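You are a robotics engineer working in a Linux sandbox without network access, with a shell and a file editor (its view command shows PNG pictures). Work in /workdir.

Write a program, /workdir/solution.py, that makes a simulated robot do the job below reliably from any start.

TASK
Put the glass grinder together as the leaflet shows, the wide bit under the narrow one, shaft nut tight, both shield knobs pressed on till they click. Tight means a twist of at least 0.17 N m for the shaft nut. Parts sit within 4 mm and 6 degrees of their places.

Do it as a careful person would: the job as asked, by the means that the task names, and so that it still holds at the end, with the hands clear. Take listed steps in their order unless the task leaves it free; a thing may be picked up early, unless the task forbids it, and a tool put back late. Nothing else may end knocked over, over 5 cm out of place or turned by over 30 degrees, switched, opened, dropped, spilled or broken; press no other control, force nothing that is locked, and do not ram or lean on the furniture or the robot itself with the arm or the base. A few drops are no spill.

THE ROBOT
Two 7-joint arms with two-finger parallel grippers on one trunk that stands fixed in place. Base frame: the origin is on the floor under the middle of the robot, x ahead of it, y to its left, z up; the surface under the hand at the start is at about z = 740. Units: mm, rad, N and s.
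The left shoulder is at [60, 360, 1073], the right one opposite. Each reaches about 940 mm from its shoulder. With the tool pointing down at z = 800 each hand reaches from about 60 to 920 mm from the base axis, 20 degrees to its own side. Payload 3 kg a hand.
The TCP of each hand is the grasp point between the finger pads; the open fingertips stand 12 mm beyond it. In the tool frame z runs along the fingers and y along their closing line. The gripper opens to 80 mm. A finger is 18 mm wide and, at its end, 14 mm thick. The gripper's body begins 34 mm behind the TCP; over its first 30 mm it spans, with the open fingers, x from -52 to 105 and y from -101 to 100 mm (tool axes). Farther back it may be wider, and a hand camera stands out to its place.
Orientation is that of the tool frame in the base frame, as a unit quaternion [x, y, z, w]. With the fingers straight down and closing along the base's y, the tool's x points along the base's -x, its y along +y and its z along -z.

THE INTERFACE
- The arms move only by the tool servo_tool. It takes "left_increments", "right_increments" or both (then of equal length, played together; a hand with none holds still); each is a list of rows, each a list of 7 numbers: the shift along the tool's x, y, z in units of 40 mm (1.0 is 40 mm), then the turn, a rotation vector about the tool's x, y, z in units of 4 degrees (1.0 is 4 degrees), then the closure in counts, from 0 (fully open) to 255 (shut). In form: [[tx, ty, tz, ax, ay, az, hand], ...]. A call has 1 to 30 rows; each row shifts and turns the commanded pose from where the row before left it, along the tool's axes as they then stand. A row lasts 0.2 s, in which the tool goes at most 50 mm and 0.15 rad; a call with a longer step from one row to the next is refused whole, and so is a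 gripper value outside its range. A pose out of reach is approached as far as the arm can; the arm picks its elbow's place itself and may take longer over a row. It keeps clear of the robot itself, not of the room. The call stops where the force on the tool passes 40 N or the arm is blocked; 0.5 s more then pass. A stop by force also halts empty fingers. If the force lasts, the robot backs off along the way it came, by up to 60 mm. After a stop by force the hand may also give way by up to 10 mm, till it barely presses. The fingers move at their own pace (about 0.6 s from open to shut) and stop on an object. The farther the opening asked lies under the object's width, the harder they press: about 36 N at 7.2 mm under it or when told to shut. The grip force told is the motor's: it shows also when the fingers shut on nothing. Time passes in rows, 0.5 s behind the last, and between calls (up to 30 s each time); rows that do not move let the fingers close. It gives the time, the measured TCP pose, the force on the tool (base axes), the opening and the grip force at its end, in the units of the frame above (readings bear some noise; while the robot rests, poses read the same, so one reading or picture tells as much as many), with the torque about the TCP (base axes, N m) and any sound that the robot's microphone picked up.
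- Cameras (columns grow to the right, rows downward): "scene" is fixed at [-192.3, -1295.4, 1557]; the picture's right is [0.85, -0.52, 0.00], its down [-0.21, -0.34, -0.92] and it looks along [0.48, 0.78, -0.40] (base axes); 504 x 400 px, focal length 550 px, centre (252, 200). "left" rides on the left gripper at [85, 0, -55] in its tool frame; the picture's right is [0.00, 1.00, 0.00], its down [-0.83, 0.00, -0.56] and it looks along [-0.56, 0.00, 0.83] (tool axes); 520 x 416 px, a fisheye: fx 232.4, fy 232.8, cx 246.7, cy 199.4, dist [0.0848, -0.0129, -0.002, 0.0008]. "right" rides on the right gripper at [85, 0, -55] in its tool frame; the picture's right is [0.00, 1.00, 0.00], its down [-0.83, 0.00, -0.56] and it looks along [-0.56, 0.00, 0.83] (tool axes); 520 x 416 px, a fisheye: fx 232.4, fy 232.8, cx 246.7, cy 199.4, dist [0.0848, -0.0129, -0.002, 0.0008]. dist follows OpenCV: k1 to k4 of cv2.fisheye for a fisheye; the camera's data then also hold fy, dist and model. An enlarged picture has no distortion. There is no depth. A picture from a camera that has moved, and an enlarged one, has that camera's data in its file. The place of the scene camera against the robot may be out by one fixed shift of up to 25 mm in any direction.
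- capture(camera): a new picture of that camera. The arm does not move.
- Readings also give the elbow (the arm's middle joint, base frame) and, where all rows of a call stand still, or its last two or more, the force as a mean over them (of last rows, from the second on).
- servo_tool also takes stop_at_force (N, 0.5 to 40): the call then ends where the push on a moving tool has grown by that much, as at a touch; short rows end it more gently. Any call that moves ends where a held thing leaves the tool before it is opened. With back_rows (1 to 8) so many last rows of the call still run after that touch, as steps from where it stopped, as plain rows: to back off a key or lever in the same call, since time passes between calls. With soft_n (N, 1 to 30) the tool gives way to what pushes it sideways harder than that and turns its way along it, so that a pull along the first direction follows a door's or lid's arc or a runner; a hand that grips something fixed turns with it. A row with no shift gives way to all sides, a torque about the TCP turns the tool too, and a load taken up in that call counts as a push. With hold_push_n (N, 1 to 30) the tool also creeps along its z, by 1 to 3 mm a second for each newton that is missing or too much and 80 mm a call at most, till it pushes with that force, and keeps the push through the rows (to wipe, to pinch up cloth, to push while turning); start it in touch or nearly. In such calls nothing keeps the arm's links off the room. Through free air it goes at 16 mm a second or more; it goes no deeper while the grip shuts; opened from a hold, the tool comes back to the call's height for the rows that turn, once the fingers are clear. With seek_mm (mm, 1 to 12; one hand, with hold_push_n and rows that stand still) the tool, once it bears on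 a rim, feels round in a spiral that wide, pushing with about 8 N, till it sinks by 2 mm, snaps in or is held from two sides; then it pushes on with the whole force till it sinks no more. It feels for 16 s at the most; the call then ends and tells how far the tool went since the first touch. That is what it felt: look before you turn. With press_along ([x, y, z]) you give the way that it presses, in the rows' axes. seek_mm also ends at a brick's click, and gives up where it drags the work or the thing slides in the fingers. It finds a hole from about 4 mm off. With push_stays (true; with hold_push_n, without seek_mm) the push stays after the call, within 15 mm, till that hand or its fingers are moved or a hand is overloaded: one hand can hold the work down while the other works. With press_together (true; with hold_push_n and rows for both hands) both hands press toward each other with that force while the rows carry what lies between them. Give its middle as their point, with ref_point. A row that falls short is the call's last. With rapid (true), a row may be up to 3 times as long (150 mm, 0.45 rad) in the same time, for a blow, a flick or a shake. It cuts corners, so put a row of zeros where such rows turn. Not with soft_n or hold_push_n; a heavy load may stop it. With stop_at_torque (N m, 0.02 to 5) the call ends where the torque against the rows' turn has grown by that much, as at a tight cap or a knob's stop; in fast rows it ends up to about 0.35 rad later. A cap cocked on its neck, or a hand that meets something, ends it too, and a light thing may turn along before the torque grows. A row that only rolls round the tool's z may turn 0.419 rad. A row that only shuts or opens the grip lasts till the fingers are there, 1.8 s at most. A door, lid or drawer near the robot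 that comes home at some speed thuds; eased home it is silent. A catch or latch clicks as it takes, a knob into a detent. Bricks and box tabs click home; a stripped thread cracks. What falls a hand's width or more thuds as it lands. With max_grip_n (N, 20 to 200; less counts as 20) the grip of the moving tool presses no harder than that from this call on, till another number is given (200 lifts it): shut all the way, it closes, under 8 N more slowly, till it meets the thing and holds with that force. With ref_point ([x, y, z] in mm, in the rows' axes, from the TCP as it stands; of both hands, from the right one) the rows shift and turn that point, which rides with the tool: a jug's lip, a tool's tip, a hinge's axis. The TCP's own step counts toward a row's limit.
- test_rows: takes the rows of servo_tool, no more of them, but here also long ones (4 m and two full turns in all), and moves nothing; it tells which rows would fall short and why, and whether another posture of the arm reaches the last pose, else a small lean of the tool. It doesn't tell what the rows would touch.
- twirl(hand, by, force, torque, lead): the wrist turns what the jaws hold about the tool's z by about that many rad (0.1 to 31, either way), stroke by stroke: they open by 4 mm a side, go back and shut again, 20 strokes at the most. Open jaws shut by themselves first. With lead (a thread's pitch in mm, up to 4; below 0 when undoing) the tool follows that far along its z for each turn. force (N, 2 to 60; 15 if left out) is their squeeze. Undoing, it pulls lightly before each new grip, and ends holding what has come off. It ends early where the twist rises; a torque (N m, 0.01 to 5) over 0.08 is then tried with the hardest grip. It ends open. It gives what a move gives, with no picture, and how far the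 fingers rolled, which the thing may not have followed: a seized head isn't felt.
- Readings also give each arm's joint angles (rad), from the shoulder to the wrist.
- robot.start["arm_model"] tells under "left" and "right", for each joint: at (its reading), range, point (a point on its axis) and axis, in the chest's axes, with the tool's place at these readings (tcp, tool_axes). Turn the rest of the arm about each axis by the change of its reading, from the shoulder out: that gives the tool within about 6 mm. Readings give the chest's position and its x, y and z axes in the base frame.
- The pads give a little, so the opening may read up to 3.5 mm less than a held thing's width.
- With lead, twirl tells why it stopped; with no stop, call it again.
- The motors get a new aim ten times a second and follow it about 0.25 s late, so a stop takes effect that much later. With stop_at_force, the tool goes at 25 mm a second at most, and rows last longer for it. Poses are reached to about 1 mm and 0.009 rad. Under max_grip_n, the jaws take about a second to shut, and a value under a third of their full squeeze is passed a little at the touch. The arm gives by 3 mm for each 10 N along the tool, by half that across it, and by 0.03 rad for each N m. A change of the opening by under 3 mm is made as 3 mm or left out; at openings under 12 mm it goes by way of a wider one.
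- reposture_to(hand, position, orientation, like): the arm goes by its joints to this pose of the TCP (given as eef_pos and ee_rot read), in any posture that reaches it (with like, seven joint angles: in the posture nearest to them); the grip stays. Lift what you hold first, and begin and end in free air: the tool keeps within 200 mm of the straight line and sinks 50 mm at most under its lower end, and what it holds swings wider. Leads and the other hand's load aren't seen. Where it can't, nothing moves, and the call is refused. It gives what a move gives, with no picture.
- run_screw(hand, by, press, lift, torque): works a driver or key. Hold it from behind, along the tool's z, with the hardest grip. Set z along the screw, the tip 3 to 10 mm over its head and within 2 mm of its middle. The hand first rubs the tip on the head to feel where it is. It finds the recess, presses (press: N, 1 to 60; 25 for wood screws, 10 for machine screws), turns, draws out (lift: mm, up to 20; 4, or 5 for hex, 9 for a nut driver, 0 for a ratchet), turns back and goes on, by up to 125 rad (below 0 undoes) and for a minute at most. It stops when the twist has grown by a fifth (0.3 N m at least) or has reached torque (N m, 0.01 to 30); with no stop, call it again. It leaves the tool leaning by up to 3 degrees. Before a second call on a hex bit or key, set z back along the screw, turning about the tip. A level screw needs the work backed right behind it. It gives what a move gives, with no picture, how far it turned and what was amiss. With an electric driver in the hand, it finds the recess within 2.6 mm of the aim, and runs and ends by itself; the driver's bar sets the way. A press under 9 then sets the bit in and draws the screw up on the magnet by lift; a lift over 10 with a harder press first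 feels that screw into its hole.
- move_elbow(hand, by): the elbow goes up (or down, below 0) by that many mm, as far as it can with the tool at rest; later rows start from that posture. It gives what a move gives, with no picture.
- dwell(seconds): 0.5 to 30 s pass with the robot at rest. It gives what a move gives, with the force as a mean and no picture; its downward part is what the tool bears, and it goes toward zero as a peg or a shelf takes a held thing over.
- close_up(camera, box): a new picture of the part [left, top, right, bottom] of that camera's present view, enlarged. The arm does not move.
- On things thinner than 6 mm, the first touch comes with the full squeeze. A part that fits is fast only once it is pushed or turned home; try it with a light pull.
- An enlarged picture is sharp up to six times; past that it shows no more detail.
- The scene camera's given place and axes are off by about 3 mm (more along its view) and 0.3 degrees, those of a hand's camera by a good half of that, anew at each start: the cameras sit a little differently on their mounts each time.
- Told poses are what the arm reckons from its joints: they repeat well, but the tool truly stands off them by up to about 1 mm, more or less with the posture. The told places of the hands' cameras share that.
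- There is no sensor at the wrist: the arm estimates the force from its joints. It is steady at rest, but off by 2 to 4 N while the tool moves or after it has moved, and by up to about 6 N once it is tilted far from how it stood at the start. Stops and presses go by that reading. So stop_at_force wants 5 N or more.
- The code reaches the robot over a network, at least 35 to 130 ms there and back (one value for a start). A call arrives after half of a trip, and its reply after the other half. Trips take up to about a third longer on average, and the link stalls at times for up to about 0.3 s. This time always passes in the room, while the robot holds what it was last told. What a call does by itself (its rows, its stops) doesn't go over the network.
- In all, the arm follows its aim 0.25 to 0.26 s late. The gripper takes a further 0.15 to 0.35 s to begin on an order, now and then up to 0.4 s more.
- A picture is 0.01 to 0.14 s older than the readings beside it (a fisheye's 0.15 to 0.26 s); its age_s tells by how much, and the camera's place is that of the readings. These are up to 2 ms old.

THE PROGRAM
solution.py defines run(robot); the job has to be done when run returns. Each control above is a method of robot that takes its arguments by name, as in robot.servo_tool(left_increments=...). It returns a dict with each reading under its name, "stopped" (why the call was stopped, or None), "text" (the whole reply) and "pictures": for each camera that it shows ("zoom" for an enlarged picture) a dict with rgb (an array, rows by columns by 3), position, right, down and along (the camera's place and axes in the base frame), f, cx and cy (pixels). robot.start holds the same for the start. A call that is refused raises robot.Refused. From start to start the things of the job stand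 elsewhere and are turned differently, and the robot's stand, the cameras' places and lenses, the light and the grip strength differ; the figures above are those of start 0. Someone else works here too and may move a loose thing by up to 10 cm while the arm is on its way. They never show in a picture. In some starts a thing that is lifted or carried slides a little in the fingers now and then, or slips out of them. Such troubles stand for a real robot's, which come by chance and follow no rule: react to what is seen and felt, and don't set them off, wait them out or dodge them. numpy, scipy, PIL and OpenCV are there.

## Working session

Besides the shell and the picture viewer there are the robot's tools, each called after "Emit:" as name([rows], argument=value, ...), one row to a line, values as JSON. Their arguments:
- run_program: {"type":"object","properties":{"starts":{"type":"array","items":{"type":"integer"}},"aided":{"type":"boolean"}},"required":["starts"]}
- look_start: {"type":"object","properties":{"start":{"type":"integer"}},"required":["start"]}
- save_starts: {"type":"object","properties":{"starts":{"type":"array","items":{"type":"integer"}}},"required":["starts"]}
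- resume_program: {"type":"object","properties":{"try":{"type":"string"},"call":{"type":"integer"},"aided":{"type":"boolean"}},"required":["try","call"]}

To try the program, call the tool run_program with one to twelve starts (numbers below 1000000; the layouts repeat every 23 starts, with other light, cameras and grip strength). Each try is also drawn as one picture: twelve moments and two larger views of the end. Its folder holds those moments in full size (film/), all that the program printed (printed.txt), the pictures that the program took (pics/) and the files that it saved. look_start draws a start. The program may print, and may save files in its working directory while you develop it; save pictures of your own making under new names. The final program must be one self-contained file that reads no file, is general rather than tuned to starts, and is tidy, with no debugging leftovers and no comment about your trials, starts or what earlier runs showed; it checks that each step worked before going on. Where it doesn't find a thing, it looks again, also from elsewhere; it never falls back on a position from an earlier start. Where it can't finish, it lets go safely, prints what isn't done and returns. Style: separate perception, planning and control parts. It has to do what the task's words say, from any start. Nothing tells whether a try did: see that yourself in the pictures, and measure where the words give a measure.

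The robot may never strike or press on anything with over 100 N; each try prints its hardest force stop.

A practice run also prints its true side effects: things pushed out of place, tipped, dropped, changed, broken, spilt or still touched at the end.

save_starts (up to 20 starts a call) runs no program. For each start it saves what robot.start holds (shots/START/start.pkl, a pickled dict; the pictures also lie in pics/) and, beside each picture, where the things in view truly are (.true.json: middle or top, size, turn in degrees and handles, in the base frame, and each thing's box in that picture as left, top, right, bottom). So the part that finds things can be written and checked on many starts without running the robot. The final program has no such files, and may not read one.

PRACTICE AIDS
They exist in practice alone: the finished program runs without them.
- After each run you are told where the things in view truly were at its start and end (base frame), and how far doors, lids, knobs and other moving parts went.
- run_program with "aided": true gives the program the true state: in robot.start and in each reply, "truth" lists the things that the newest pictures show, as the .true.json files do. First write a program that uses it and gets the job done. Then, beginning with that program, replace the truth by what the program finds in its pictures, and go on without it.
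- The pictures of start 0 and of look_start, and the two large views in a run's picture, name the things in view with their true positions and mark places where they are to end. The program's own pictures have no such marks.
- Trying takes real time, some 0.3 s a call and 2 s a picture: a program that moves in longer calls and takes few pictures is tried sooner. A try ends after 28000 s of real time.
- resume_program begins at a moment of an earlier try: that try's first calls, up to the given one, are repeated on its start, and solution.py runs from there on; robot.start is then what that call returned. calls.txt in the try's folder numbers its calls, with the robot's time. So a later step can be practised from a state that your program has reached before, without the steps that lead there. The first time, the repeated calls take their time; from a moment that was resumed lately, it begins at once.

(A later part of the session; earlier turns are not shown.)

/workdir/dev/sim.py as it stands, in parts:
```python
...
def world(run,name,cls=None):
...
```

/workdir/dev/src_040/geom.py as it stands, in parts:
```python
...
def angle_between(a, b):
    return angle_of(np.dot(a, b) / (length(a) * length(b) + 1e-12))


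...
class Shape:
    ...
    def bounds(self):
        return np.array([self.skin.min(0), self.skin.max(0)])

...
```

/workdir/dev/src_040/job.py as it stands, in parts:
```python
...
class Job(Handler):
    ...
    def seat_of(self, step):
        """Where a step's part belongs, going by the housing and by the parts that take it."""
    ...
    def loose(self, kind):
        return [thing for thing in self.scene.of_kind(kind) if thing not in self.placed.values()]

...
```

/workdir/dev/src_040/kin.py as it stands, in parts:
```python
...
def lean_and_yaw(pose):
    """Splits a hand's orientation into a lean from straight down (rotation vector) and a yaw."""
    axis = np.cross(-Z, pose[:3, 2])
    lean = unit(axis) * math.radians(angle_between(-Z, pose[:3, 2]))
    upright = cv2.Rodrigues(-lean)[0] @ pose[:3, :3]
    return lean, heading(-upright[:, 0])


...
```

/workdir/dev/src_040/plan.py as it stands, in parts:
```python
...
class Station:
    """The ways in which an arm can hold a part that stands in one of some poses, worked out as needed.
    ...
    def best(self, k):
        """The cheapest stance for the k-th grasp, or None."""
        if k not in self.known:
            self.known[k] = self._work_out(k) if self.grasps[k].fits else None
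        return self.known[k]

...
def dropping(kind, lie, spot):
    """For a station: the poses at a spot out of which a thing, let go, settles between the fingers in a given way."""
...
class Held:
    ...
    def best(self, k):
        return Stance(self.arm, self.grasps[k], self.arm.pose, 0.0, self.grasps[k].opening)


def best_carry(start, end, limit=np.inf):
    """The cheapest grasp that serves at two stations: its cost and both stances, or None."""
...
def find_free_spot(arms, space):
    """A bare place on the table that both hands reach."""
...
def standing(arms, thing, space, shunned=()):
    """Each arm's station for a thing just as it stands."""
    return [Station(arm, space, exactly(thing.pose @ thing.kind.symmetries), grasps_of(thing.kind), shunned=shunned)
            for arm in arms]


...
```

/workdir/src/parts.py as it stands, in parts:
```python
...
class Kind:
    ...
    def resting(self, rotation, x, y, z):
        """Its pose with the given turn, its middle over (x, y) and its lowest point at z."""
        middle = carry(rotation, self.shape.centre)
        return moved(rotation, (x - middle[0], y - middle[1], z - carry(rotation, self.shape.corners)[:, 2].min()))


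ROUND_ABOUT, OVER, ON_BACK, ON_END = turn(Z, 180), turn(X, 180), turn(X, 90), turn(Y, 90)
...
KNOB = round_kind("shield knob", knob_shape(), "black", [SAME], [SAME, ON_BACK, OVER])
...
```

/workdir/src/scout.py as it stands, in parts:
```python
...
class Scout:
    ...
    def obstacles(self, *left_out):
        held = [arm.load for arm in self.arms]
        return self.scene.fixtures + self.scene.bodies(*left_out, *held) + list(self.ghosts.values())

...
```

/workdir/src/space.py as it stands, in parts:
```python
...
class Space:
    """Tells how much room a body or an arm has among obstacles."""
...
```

```bash
cd /workdir/dev; cat log.py e5.py mk.sh res.sh lg.sh t34.py sim.py; ./mk.sh log.py e5.py; python3 und.py
```

```text
import pickle,time,traceback,sys
np.set_printoptions(precision=2,suppress=True,linewidth=200)
TK={'grinder housing':HOUSING,'shaft seal':SEAL,'wide grinding bit':WIDE_BIT,'narrow grinding bit':NARROW_BIT,'wick sponge':SPONGE,'filler block':FILLER,'straight fence':FENCE,'wide splash guard':WIDE_GUARD,'narrow splash guard':NARROW_GUARD,'work grid':GRID,'eye shield':SHIELD,'water tray':TRAY,'shield post':POST}
DEV={'n':0,'calls':0,'t0':time.time(),'log':open('log.txt','w'),'truth':[],'clock':0,'w':None}
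def log(*a):
    print('[%d c%d t%.0f]'%(DEV['n'],DEV['calls'],DEV['clock']),*a,file=DEV['log']);DEV['log'].flush()
def truth_err(kind,pose):
    c=carry(pose,kind.shape.centre)
    ts=[t for t in DEV['truth'] if TK.get(t['name']) is kind]
    if not ts: return ''
    t=min(ts,key=lambda t:length(c-t['centre']))
    return 'err %s tr(yaw %s tilt %s)'%((c-t['centre']).round(1),t.get('yaw'),t.get('tilt'))
def desc(kind,pose):
    return '%s %s yaw %.1f tilt %.1f %s'%(kind.name,carry(pose,kind.shape.centre).round(1),heading(pose[:3,0]),angle_between(pose[:3,2],Z),truth_err(kind,pose))
_call=Link.call
def call(self,name,**k):
    DEV['calls']+=1
    if time.time()-DEV['t0']>DEV.get('cap',5000) or DEV.get('mish',0)>DEV.get('most',16): raise RuntimeError('dev cap')
    r=_call(self,name,**k)
    DEV['clock']=self.readings.get('clock',0)
    if r.get('truth') and name=='close_up': DEV['truth']=r['truth'] if isinstance(r['truth'],list) else r['truth']['things']
    if name not in ('close_up','dwell') and (name!='reposture_to' or r.get('stopped')):
        opts={a:b for a,b in k.items() if 'increments' not in a}
        h=k.get('hand') or ('left' if 'left_increments' in k else 'right')
        extra=[l for l in r['text'].split('\n') if not l.startswith(('left_','right_','chest','clock','left joints','right joints','stops so far'))]
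        if set(opts)-{'stop_at_force'} or r.get('stopped') or extra:
            log('  ',name,h,opts,self.readings[h+'_eef_pos'],'F',self.readings[h+'_ft_force'],'w',self.readings[h+'_grip_width'],self.readings[h+'_finger_force'],'|'.join(extra)[:420])
    return r
Link.call=call
_pic=Arm.picture
def picture(self,box):
    v=_pic(self,box);v.n=DEV['n']
    p=self.link.readings['pictures']['zoom']
    w=DEV['w']
    pickle.dump(dict(pic={k:(cv2.imencode('.png',x)[1] if k=='rgb' else x) for k,x in p.items()},pos=self.reading('eef_pos'),opening=self.opening,hand=self.name,mount=self.camera.mount,gain=self.camera.gain,truth=DEV['truth'],
        things=[(t.kind.name,t.pose) for t in w.scene.things],hold=[(a.name,a.load.kind.name,a.hold) for a in w.arms if a.load],call=DEV['calls']),open('v%03d.pkl'%DEV['n'],'wb'))
    DEV['n']+=1
    return v
Arm.picture=picture
def wrap(cls,name,after):
    f=getattr(cls,name) if not isinstance(cls,dict) else cls[name]
    def g(*a,**k):
        t=time.process_time();r=f(*a,**k);after(r,time.process_time()-t,*a);return r
    if isinstance(cls,dict): cls[name]=g
    else: setattr(cls,name,g)
_init=Scout.__init__
def init(self,robot):
    _init(self,robot);DEV['w']=self
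    pickle.dump(dict({k:v for k,v in robot.start.items() if k!='pictures'},cams={h:{k:v for k,v in robot.start['pictures'][h].items() if k!='rgb'} for h in ('left','right')}),open('start.pkl','wb'))
Scout.__init__=init
def dump_scene(w,name):
    pickle.dump(dict(things=[(t.kind.name,t.pose) for t in w.scene.things],high=w.scene.high,mounts=[a.camera.mount for a in w.arms],gains=[a.camera.gain for a in w.arms]),open(name,'wb'))
wrap(Scout,'examine',lambda r,dt,*a:log('examine',desc(r[0].kind,r[0].pose),'score %.2f'%r[1],'%.1fs'%dt))
wrap(Scout,'find',lambda r,dt,s,k,*a:r or log('NOT FOUND',k.name))
import resource
wrap(Scout,'survey',lambda r,dt,w:(dump_scene(w,'scene.pkl'),log('survey done cpu %.0f real %.0f'%(dt,time.time()-DEV['t0']))))
wrap(Arm,'calibrate',lambda r,dt,a:log('calib',a.camera.mount[:3,3]-NOMINAL_MOUNT[:3,3]))
wrap(Scout,'measure_housing',lambda r,dt,w,m:log('housing',desc(HOUSING,m[0].pose)))
wrap(Scout,'measure_loads',lambda r,dt,w,m:[log('load',desc(t.kind,t.pose)) for t in m[1:]])

def dump_state(w,name,**k):
    pickle.dump(dict(things=[(t.kind.name,t.pose) for t in w.scene.things],high=w.scene.high,mounts=[a.camera.mount for a in w.arms],
      readings={a:b for a,b in w.link.readings.items() if a not in ('pictures','truth')},loads=[(w.scene.things.index(a.load),a.hold) if a.load else None for a in w.arms],**k),open(name,'wb'))
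def _fp(r,dt,arm,target,space):
    if r is None:
        n='nopath%d.pkl'%DEV['calls'];dump_state(DEV['w'],n,arm=arm.name,target=target);log('NO PATH',n,arm.name,target[:3,3],'%.1fs'%dt)
    elif dt>3: log('slow path %.1f'%dt)
wrap(globals(),'find_path',_fp)
_mi=Mishap.__init__
def mi(self,*a): Exception.__init__(self,*a);log('MISHAP',*a)
Mishap.__init__=mi

def dump_job(w,name):
    dump_state(w,name,gains=[a.camera.gain for a in w.arms],closures=[a.closure for a in w.arms],secured=[w.steps.index(s) for s in w.secured],
       placed=[(w.steps.index(s),w.scene.things.index(t)) for s,t in w.placed.items()],calls=DEV['calls'],n=DEV['n'])
def resumed(robot,folder,name):
    d=pickle.load(open(folder+'/'+name,'rb'))
    st=pickle.load(open(folder+'/start.pkl','rb'));st.update(d['readings'])
    st.update({k:v for k,v in robot.start.items() if k!='pictures'})
    class R:
        start=st
        def __getattr__(s,n): return getattr(robot,n)
    st['pictures']={h:dict(p,rgb=np.zeros((416,520,3))) for h,p in st['cams'].items()}
    w=Job(R());KN={k.name:k for k in globals().values() if isinstance(k,Kind)}
    for k,T in d['things']: w.scene.add(KN[k],frame(Rotation.from_matrix(T[:3,:3]).as_matrix(),T[:3,3]))
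    w.secured={w.steps[s] for s in d.get('secured',[s for s,t in d['placed']])}
    w.scene.high=d['high'];stand_walls(w.scene)
    for t in w.scene.of_kind(LEAFLET): w.scene.fixtures.append(leaflet_stand(t))
    for a,m,g,c in zip(w.arms,d['mounts'],d['gains'],d['closures']): a.camera.mount,a.camera.gain,a.closure=m,g,c
    for s,t in d['placed']: w.placed[w.steps[s]]=w.scene.things[t]
    for s,t in w.placed.items():
        if 'secured' not in d: t.pose=w.housing.pose@s.seat
    DEV['calls']=d['calls'];DEV['n']=d['n'];w.at=name[5:7]
    return w
def rel(w,pose):
    T=inverse(w.housing.pose)@pose
    return 'inH %s'%(T[:3,3].round(1),)
def tl(tool): 
    l,y=lean_and_yaw(tool);return '%s yaw %.0f lean %.0f'%(tool[:3,3].round(),y,np.degrees(length(l)))
def before(cls,name,fn):
    f=getattr(cls,name)
    def g(*a,**k): fn(*a);return f(*a,**k)
    setattr(cls,name,g)
def _do(w,step):
    if w.is_done(step): return
    n='state%02d_%d.pkl'%(w.steps.index(step),DEV['calls']);dump_job(w,n);log('=====',step.name,n,'cpu %.0f real %.0f'%(time.process_time(),time.time()-DEV['t0']))
before(Job,'do',_do)
before(Job,'clear_the_way',lambda w:(dump_job(w,'stateCC_%d.pkl'%DEV['calls']),log('===== clear')))
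wrap(globals(),'plan_room',lambda r,dt,arms,th,*a:log('room for',th.kind.name,r and (r[0][0].kind.name,r[2],[t.kind.name for t in r[3]]),'%.1fs'%dt))
wrap(globals(),'plan_route',lambda r,dt,arms,th,*a:(r is None or sys._getframe(3).f_code.co_name!='first_stranded') and log('route',th.kind.name,th.centre.round(),r and ('%.1f'%r.cost,r.pick.arm.name,tl(r.pick.tool),'rest '+tl(r.rest.tool) if r.rest else 'handover' if r.take else 'drag '+tl(r.drag.tool) if r.drag else 'direct '+tl(r.place.tool)),'%.1fs'%dt))
wrap(globals(),'plan_regrip',lambda r,dt,*a:log('regrip',r and (r.arm.name,tl(r.tool)),'%.1fs'%dt))
wrap(globals(),'find_seated',lambda r,dt,step,seat,views,*a:log('   SEATED',np.round(DEV['w'].offset(step,r[0]),1),'s %.2f'%r[1],true_offset(DEV['w'],step),[v.n for v in views]))
def true_offset(w,step):
    hs=[t for t in DEV['truth'] if t['name']=='grinder housing'];ts=[t for t in DEV['truth'] if TK.get(t['name']) is step.kind]
    if not hs or not ts: return ''
    H=flat_pose(*hs[0]['centre'],heading(w.housing.pose[:3,0]))@shift(*-HOUSING.shape.centre);c=carry(H@step.seat,step.kind.shape.centre)
    t=min(ts,key=lambda t:length(c-t['centre']));return 'TRUE off %s tilt %s'%((t['centre']-c).round(),t['tilt'])
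def dv(a,b,c): return (deviation(a,b,c)*[1,1,1,57.3,57.3,57.3]).round(1)
wrap(globals(),'refit',lambda r,dt,k,p,views,*a:log('   refit',desc(k,r[0]),'d',dv(r[0],p,k.shape.centre),'s %.2f'%r[1],[v.n for v in views]) if sys._getframe(2).f_code.co_name not in ('find_held','find_seated','measure_loads','find_near') else None)
wrap(globals(),'find_held',lambda r,dt,k,hold,tool,sq,views,*a:log('   held',k.name,'d(tool)',dv(inverse(tool)@r,hold,k.shape.centre),truth_err(k,r),[v.n for v in views],'%.1fs'%dt))
wrap(globals(),'refit_group',lambda r,dt,sc,m,views,start,*a:log('   group',m[0].kind.name,'d',dv(m[0].pose,start,m[0].kind.shape.centre),truth_err(m[0].kind,m[0].pose),'s %.2f'%r,[v.n for v in views],'%.1fs'%dt))
before(Job,'recover',lambda w:DEV.update(mish=DEV.get('mish',0)+1))
wrap(Handler,'lower',lambda r,dt,*a:log('   lowered, left %.1f'%r))
before(Arm,'check_grip',lambda a:log('   grip',a.opening,a.reading('finger_force')))
wrap(globals(),'find_near',lambda r,dt,k,p,views,*a:log('   near',desc(k,r[0]),'d',dv(r[0],p,k.shape.centre),'s %.2f'%r[1],[v.n for v in views]))
RESUME=None
def run(robot):
    try:
        w=resumed(robot,*RESUME) if RESUME else Job(robot)
        if not RESUME: w.persist('survey',w.survey)
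        if not RESUME or w.at=='CC': w.persist('clear',w.clear_the_way)
        for step in w.steps:
            if not w.do(step) and step not in w.placed:
                log('FAILED',step.name);dump_job(w,'failed%02d_%d.pkl'%(w.steps.index(step),DEV['calls']));break
        w.persist('leave',w.leave)
        log('not done:',[s.name for s in w.steps if not w.is_done(s)]);dump_job(w,'end.pkl')
    except Exception: log(traceback.format_exc());print('EXC',traceback.format_exc()[-300:])
    log('END cpu %.0f real %.0f mem %d'%(time.process_time(),time.time()-DEV['t0'],resource.getrusage(0).ru_maxrss/1000))
#!/bin/sh
# usage: mk.sh extra dev files
cd /workdir/dev
M=""
for m in geom parts vision survey kin space plan control scout handle job; do [ -f ../src/$m.py ] && M="$M ../src/$m.py"; done
python3 build.py $M "$@" && python3 -c "import ast;ast.parse(open('/workdir/solution.py').read())" && wc -l /workdir/solution.py
#!/bin/sh
# usage: res.sh run stateprefix  -> builds solution.py that resumes there, prints call number
cd /workdir/dev
f=$(basename $(ls ../runs/$1/state$2_*.pkl | head -1))
sed "s|^RESUME=None|RESUME=('/workdir/runs/$1','$f')|" ${3:-e5.py} > /tmp/e_res.py
./mk.sh log.py /tmp/e_res.py; echo $f
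#!/bin/sh
# lg.sh run from-pattern [to-pattern]
sed -n "/${2:-survey done}/,${3:+/$3/}${3:-\$}p" /workdir/runs/$1/log.txt 2>/dev/null >/tmp/lg.txt || true
if [ -n "$3" ]; then sed -n "/$2/,/$3/p" /workdir/runs/$1/log.txt > /tmp/lg.txt; fi
grep -v '   grip' /tmp/lg.txt | sed 's/stops so far: [0-9]*, the hardest at [0-9]* N|*//' | grep -Ev "servo_tool (left|right) \{('stop_at_force': [0-9.]*)?\} .* w [0-9.]* [0-9.]* *$" | sed "s/'press_along': \[[^]]*\]//; s/servo_tool//; s/tr(yaw [^)]*)//; s/; the commanded pose.*//; s/the force on the tool changed by as much as was asked/force/; s/stopped in row \([0-9]*\) ([a-z]* hand)/stop \1/; s/the [a-z]* tool went since the first touch/went/; s/it sank and bears again, or is held from two sides/sank/; s/{'stop_at_force': \([0-9.]*\)}/f\1/; s/'hold_push_n'/push/; s/ 0\.[01]s$//; s/   */ /g; s/\[ /[/g" | cut -c1-${W:-250}
# t34.py stepindex nsamples layouts... : can the planner seat a part from random fallen poses?
from t22 import *
import random
def fallen_pose(w,kind,spot,rng):
    lies=[k for k in range(len(kind.lies))]
    flat=[l for l in kind.lies if np.ptp(carry(l,kind.shape.corners)[:,2])<46]
    lie=flat[rng.integers(len(flat))]
    k2=replace(kind,lies=[turn(Z,0)@lie]);ps=list(resting_poses(w.scene,k2,np.array([*spot[:2],750.]),0.1,0.5 if kind.shape.radius<30 else 2.0))
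    ps=[moved(p,o[np.argmin(np.hypot(o[:,0],o[:,1]))]) for p,o in ps]
    ps=[ps[k] for k in rng.permutation(len(ps))[:6]]
    p=min(ps,key=lambda p:carry(p,kind.shape.centre)[2]+rng.uniform(0,10))
    for k in range(8):
        if sunk(w.scene,kind,p)>0.3: p=moved(p,Z*0.7)
    return p
def setup(lay,si,seed):
    rng=np.random.default_rng(seed);w=world('s%d'%lay,'scene.pkl',Job)[0]
    for a in w.arms: pass
    for step in w.steps[:si]:
        th=w.loose(step.kind)
        if th: th[0].pose=w.seat_of(step);w.placed[step]=th[0]
    step=w.steps[si];th=w.loose(step.kind)[0];w.scene.things.remove(th)
    for _ in range(30):
        spot=th.centre+(w.housing.centre-th.centre)*rng.uniform(0,0.8)**1.5+rng.normal(0,25,3)
        p=fallen_pose(w,step.kind,spot,rng)
        if sunk(w.scene,step.kind,p)<0.5 and carry(p,step.kind.shape.centre)[2]<860: break
    th.pose=p;w.scene.things.append(th);return w,step,th
if __name__=='__main__':
    si=int(sys.argv[1]);out=[]
    for lay in map(int,sys.argv[3:]):
        for n in range(int(sys.argv[2])):
            w,step,th=setup(lay,si,lay*100+n);t=time.time();tags=[];c=th.centre;up=max(abs((th.pose@inverse(l))[:3,:3]@Z@Z) for l in th.kind.lies);up=max(abs(th.pose[2,:3]))
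            for k in range(4):
                r=w.route_for(step,th)
                if not r: tags.append('NONE');break
                tags.append(tag(r))
                if r.rest: th.pose=settled(th.kind,r.rest.part)
                elif r.drag: th.pose=r.drag.part
                else: break
            out.append('%d.%d(%.0f,%.0f,z%.0f,t%.0f):%s%s'%(lay,n,c[0],c[1],c[2]-740,angle_of(up),'>'.join(tags),'(%.0fs)'%(time.time()-t) if time.time()-t>10 else ''))
    print(step.name,'ok %d/%d'%(sum('NONE' not in o for o in out),len(out)),' '.join(out))
# offline worlds from dumped states
from d2 import *
import time
class FakeRobot:
    class Refused(Exception): pass
    def __init__(s,run,readings=None):
        st=pickle.load(open(f'/workdir/runs/{run}/start.pkl','rb'));st['pictures']=pickle.load(open('/workdir/shots/0/start.pkl','rb'))['pictures']
        if readings: st.update(readings)
        s.start=st
def walls(scene,high):
    far,left=scene.high=np.array(high)
    for xs, ys, zs in (((far, far + 200), (-1500, left + 200), (0, 2500)), ((-500, far), (left, left + 200), (0, 2500)),((240, far), (-1500, left), (TABLE - 200, TABLE))):
        scene.fixtures.append((Shape(400).box(xs, ys, zs, weight=0), SAME))
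def world(run,name,cls=None):
    d=pickle.load(open(f'/workdir/runs/{run}/{name}','rb'))
    w=(cls or Scout)(FakeRobot(run,d.get('readings')))
    for k,T in d['things']: w.scene.add(KN[k],T)
    walls(w.scene,d['high'])
    for t in w.scene.of_kind(LEAFLET): w.scene.fixtures.append(leaflet_stand(t))
    for a,m in zip(w.arms,d['mounts']): a.camera.mount=m
    for a,l in zip(w.arms,d.get('loads',[None,None])):
        if l: a.load,a.hold=w.scene.things[l[0]],l[1]
    return w,d
3182 /workdir/solution.py
unused globals ['_mi', 'rel']
unused methods []
unknown self attrs []
```

```bash
cd /workdir; grep -n "^def \|^class \|    def \|^[A-Z_]* = " src/geom.py src/vision.py src/kin.py | cut -c1-170; cat dev/t22.py dev/slips.py dev/sub.py
```

```text
src/geom.py:19:SAME = np.eye(4)
src/geom.py:20:SIDES = (-1, 1)
src/geom.py:23:def shift(x=0.0, y=0.0, z=0.0):
src/geom.py:29:def turn(axis, degrees):
src/geom.py:35:def frame(rotation, origin):
src/geom.py:41:def inverse(pose):
src/geom.py:45:def moved(pose, offset):
src/geom.py:49:def carry(pose, points):
src/geom.py:53:def dot(a, b):
src/geom.py:57:def cross(a, b):
src/geom.py:61:def unit(vectors):
src/geom.py:66:def length(vector):
src/geom.py:70:def rotvec(rotation):
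src/geom.py:74:def nudged(pose, step, about):
src/geom.py:80:def angle_of(cosine):
src/geom.py:84:def angle_between(a, b):
src/geom.py:88:def gap(a, b):
src/geom.py:93:def between(a, b, share):
src/geom.py:98:def heading(vector):
src/geom.py:102:def flat_pose(x, y, z, yaw):
src/geom.py:106:def levelled(pose, z):
src/geom.py:110:def ring(count):
src/geom.py:116:class Shape:
src/geom.py:119:    def __init__(self, spacing, is_clear=False):
src/geom.py:127:    def _add_edges(self, points, tangent, first, second, radius=0.0, side=0.0, weight=1.0):
src/geom.py:134:    def line(self, a, b, first, second, radius=0.0, side=0.0, weight=1.0):
src/geom.py:142:    def circle(self, radius, z, first=(0, 1), second=(-1, 0), at=(0, 0), weight=1.0):
src/geom.py:149:    def box(self, xs, ys, zs, rounding=0.0, weight=1.0, foot=0.5):
src/geom.py:164:    def turned(self, profile, at=(0, 0), weight=1.0, foot=0.5):
src/geom.py:184:    def joined(self, other, offset):
src/geom.py:193:    def bounds(self):
src/geom.py:197:    def centre(self):
src/geom.py:201:    def radius(self):
src/geom.py:205:    def corners(self):
src/geom.py:210:    def cases(self):
src/geom.py:217:    def pieces(self):
src/geom.py:222:    def extent(self, pose):
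src/geom.py:226:    def distance(self, points, margin=np.inf):
src/geom.py:243:    def near(self, points, margin):
src/geom.py:248:    def crossings(self, starts, ways, near):
src/geom.py:263:    def hides(self, points, eye, lead=2.0):
src/geom.py:276:    def tops(self, pose, points):
src/geom.py:281:    def squashed(self, axis, ratio):
src/geom.py:289:    def outline(self, edges, eye):
src/geom.py:310:def clearance(shape, pose, other, other_pose, cap):
src/vision.py:7:NOMINAL_MOUNT = shift(85, 0, -55) @ turn(Y, -34.25) @ turn(Z, 90)
src/vision.py:8:TABLE_TINT = np.array([1.0, 0.685, 0.54])
src/vision.py:10:COLOURS = {"table": (13, 25, 0.29, 0.64), "red": (-20, 11.5, 0.6, 2), "orange": (11.5, 27, 0.63, 2),
src/vision.py:13:LEVELS = np.arange(256, dtype=np.float32)
src/vision.py:14:PLAY_DOWN_SHADE = np.eye(3) - 0.4 / 3
src/vision.py:17:def ramp(values, middle, width):
src/vision.py:21:def sample(image, pixels):
src/vision.py:27:def tones(rgb):
src/vision.py:32:def gradients(image):
src/vision.py:36:class Camera:
src/vision.py:39:    def __init__(self, picture):
src/vision.py:46:    def boxes(self, tool, points):
src/vision.py:58:    def balance(self, views):
src/vision.py:67:class View:
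src/vision.py:70:    def __init__(self, picture, position, opening, camera):
src/vision.py:79:    def hand(self):
src/vision.py:83:    def pose(self):
src/vision.py:87:    def eye(self):
src/vision.py:90:    def project(self, points):
src/vision.py:94:    def shows(self, pixels, border=4):
src/vision.py:97:    def scale(self, point):
src/vision.py:102:    def slopes(self):
src/vision.py:107:    def mask(self, colour):
src/vision.py:122:    def uncovered(self, pieces):
src/vision.py:131:    def in_the_way(self, blockers, centre, radius):
src/vision.py:140:    def unhidden(self, points, blockers):
src/vision.py:147:    def outline(self, shape, pose, blockers, most):
src/vision.py:157:    def normals(self, points, outward):
src/vision.py:166:    def nearest_edges(self, pixels, normals, reach):
src/vision.py:188:    def responses(self, colour, centre, radius, step):
src/vision.py:207:def balanced(weights, normals):
src/vision.py:214:class Tracing:
src/vision.py:217:    def __init__(self, shape, pose, view, blockers):
src/vision.py:224:    def __bool__(self):
src/vision.py:227:    def terms(self, pose, reach):
src/vision.py:239:def belief(shifts, turns, axes=np.eye(3), pivot=(0, 0, 0)):
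src/vision.py:249:FREE = belief((15, 15, 15), (20, 20, 20))
src/vision.py:250:LEVEL = belief((15, 15, 0.7), (0.1, 0.1, 20))
src/vision.py:253:def deviation(pose, reference, centre):
src/vision.py:258:def fit(shape, start, views, blockers, trust, reaches, riders=()):
src/vision.py:281:def agreement(kind, pose, views, blockers, enough=0.35):
src/vision.py:303:def scan(kind, poses, offsets, views, blockers, step):
src/vision.py:330:def patch(radius, step, *axes):
src/vision.py:337:def search(kind, poses, offsets, views, blockers, step, trust, tries):
src/vision.py:356:def camera_shift(view):
src/kin.py:7:DOWNWARD = turn(Y, 180)
src/kin.py:10:def tool_pose(position, yaw=0.0, lean=0.0):
src/kin.py:15:def lean_and_yaw(pose):
src/kin.py:23:class Kinematics:
src/kin.py:26:    def __init__(self, start, hand):
src/kin.py:40:    def forward(self, joints):
src/kin.py:57:    def _converge(self, targets, joints, rounds, pull):
src/kin.py:75:    def stretch(self, tools):
src/kin.py:81:    def links(self, joints):
src/kin.py:87:    def spare(self, joints):
src/kin.py:92:    def solve(self, targets):
src/kin.py:106:    def track(self, joints, path):
src/kin.py:119:def straight(a, b, step=40.0, swing=7.0):
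src/kin.py:126:def sweep(a, b, long_way, step=40.0, swing=7.0):
from sim import *
from job import *
def tl(tool): 
    l,y=lean_and_yaw(tool);return '%s yaw %.0f lean %.0f'%(tool[:3,3].round(),y,np.degrees(length(l)))
def desc(r): return r and ('%.1f'%r.cost,r.pick.arm.name,tl(r.pick.tool),'rest '+tl(r.rest.tool) if r.rest else 'handover' if r.take else 'drag '+tl(r.drag.tool) if r.drag else 'direct '+tl(r.place.tool))
def settled(kind, pose):
    ups = [(lie @ twin)[2, :3] for lie in kind.lies for twin in kind.symmetries]
    up = pose[:3, :3] @ max(ups, key=lambda up: up @ pose[2, :3])
    rotation = turn(unit(np.cross(up, Z)), angle_between(up, Z)) @ frame(pose[:3, :3], 0)
    return kind.resting(rotation, *carry(pose, kind.shape.centre)[:2], TABLE)
def tag(r): return r.pick.arm.name[0]+('r' if r.rest else 'h' if r.take else 'd' if r.drag else '')+'%.0f'%r.cost
def bring(w,th,tags,depth=0):
    r=w.route_for(None,th);group=None
    if not r and not depth:
        room=plan_room(w.arms,th,w.slidable(),w.scene)
        if not room: tags.append('NOROOM');return
        group,h,way,bl=room;w.reserved+=displaced(group,0)+displaced(group,way)
        for b in bl: tags.append('['+b.kind.name.split()[-1]);bring(w,b,tags,1)
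        tags.append('%s%s'%(group[0].kind.name,way[:2].round().astype(int).tolist()))
        for t in group: t.pose=moved(t.pose,way)
        r=w.route_for(None,th)
    if r: tags.append(tag(r));th.pose=settled(th.kind,r.rest.part)
    else: tags.append('FAIL')
    if group:
        if not plan_slide(w.arms,group,h,-way,w.obstacles(*group)): tags.append('NOBACK')
        for t in group: t.pose=moved(t.pose,-way)
def plan_all(run,name,verbose=False,w=None):
    w=w or world(run,name,Job)[0];out=[];imagined={}
    for step in w.steps:
        th=next((t for t in w.loose(step.kind) if t not in imagined),None);t=time.time()
        if th is None: continue
        if th.kind.can_be_set_down:
            bodies=w.scene.fixtures+[(t.kind.shape,imagined.get(t,t.pose)) for t in w.scene.things if t is not th]
            if not w.route_for(step,th,bodies):
                tags=[];bring(w,th,tags);out.append('OUT-%s:%s(%.0fs)'%(step.name.split()[-1],'>'.join(tags).replace(' ',''),time.time()-t))
        imagined[th]=w.seat_of(step)
    for step in w.steps:
        t=time.time();tags=[]
        if not w.loose(step.kind): out.append(step.name+':MISSING');continue
        for k in range(4):
            rs=[(w.route_for(step,th),th) for th in w.loose(step.kind)];ok=[x for x in rs if x[0]]
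            if not ok: tags.append('NONE');th=rs[0][1];break
            r,th=min(ok,key=lambda x:x[0].cost)
            if verbose: print(step.name,desc(r))
            tags.append(tag(r))
            if r.rest: th.pose=settled(th.kind,r.rest.part)
            elif r.drag: th.pose=r.drag.part
            else: break
        if step.short: tags.append('regrip' if plan_regrip(w.arms,step,w.seat_of(step),Space(w.obstacles(th))) else 'NOREGRIP')
        th.pose=w.seat_of(step);w.placed[step]=th
        out.append('%s:%s%s'%(step.name.split()[-1],'>'.join(tags),'(%.0fs)'%(time.time()-t) if time.time()-t>15 else ''))
    print(run,' '.join(out),flush=True)
if __name__=='__main__':
    for run in sys.argv[1:]: plan_all(run,'scene.pkl')
import re,sys,glob,numpy as np
for f in sorted(sum([glob.glob(f'/workdir/runs/{r}_*/log.txt') for r in sys.argv[1:]],[])):
    L=open(f).read().split('\n')
    for i,l in enumerate(L):
        m=re.search(r'held (.*) d\(tool\) \[(.*?)\] (?:err \[(.*?)\])?.* s ([-\d.]+)',l)
        if m:
            d=np.array(m[2].split(),float);e=np.array((m[3] or '0 0 0').split(),float)
            if (np.abs(d[:3]).max()>2 or np.abs(d[3:]).max()>3 or np.abs(e).max()>2.2 or float(m[4])<0.45) and 'shield' not in m[1][4:] and not('wide guard' in l and 'start12' in f): print(f.split('/')[-2],l.split(']')[0],m[1],d,e,m[4])
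        if 'not in the fingers' in l or 'slipped' in l: print(f.split('/')[-2],L[i-2][:230],'|',L[i-1][:150],'|',l)
def sub(f,a,b,c=1):
    f='/workdir/'+f
    s=open(f).read(); assert a in s,(f,a); open(f,'w').write(s.replace(a,b,c))
def cut(f,a,b,new):
    "replace from the start of a up to the start of b (b=None: end)"
    f='/workdir/'+f
    s=open(f).read(); i=s.index(a); j=len(s) if b is None else s.index(b,i+1); open(f,'w').write(s[:i]+new+s[j:])
```

```bash
cd /workdir/dev; cat > t35.py <<'EOF'
from t34 import *
w=world('s0','scene.pkl',Job)[0]
for step in w.steps[:16]:
    th=w.loose(step.kind)
    if th: th[0].pose=w.seat_of(step);w.placed[step]=th[0]
step=w.steps[16];th=w.loose(KNOB)[0]
spot=find_free_spot(w.arms,Space(w.obstacles(th)));print(spot)
th.pose=KNOB.resting(OVER,*spot)
space=Space(w.obstacles(th))
for st in standing(w.arms,th,space):
    ok=np.isfinite(st.bounds);print(st.arm.name,ok.sum(),len(st.grasps))
    angs={}
    for k in np.flatnonzero(ok):
        s=st.best(k)
        if s: angs.setdefault(round(np.degrees(lean_and_yaw(s.tool)[0]@lean_and_yaw(s.tool)[0])**0+angle_between(-s.tool[:3,2],Z)*np.sign(s.tool[2,0]+1e-9)),[]).append(k)
    print({a:len(v) for a,v in angs.items()})
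    for lie in KNOB.lies:
        end=Station(st.arm,space,dropping(KNOB,lie,spot),st.grasps,ok)
        print(np.isfinite(end.bounds).sum(),best_carry(st,end) and best_carry(st,end)[0])
        for a,v in angs.items(): print('  ',a,np.isfinite(end.bounds[v]).sum(),sum(bool(end.best(k)) for k in v if np.isfinite(end.bounds[k])))
EOF
python3 t35.py
```

```text
[380.   5. 740.]
left 116 3818
{1: 27, 46: 9, 31: 19, -29: 19, 16: 21, -14: 21}
0 None
   1 0 0
   46 0 0
   31 0 0
   -29 0 0
   16 0 0
   -14 0 0
0 None
   1 0 0
   46 0 0
   31 0 0
   -29 0 0
   16 0 0
   -14 0 0
116 0.9038664649124462
   1 27 27
   46 9 9
   31 19 19
   -29 19 19
   16 21 21
   -14 21 21
right 116 3818
{1: 27, 46: 9, 31: 19, -29: 19, 16: 21, -14: 21}
0 None
   1 0 0
   46 0 0
   31 0 0
   -29 0 0
   16 0 0
   -14 0 0
0 None
   1 0 0
   46 0 0
   31 0 0
   -29 0 0
   16 0 0
   -14 0 0
116 0.9156847483826445
   1 27 27
   46 9 9
   31 19 19
   -29 19 19
   16 21 21
   -14 21 21
```

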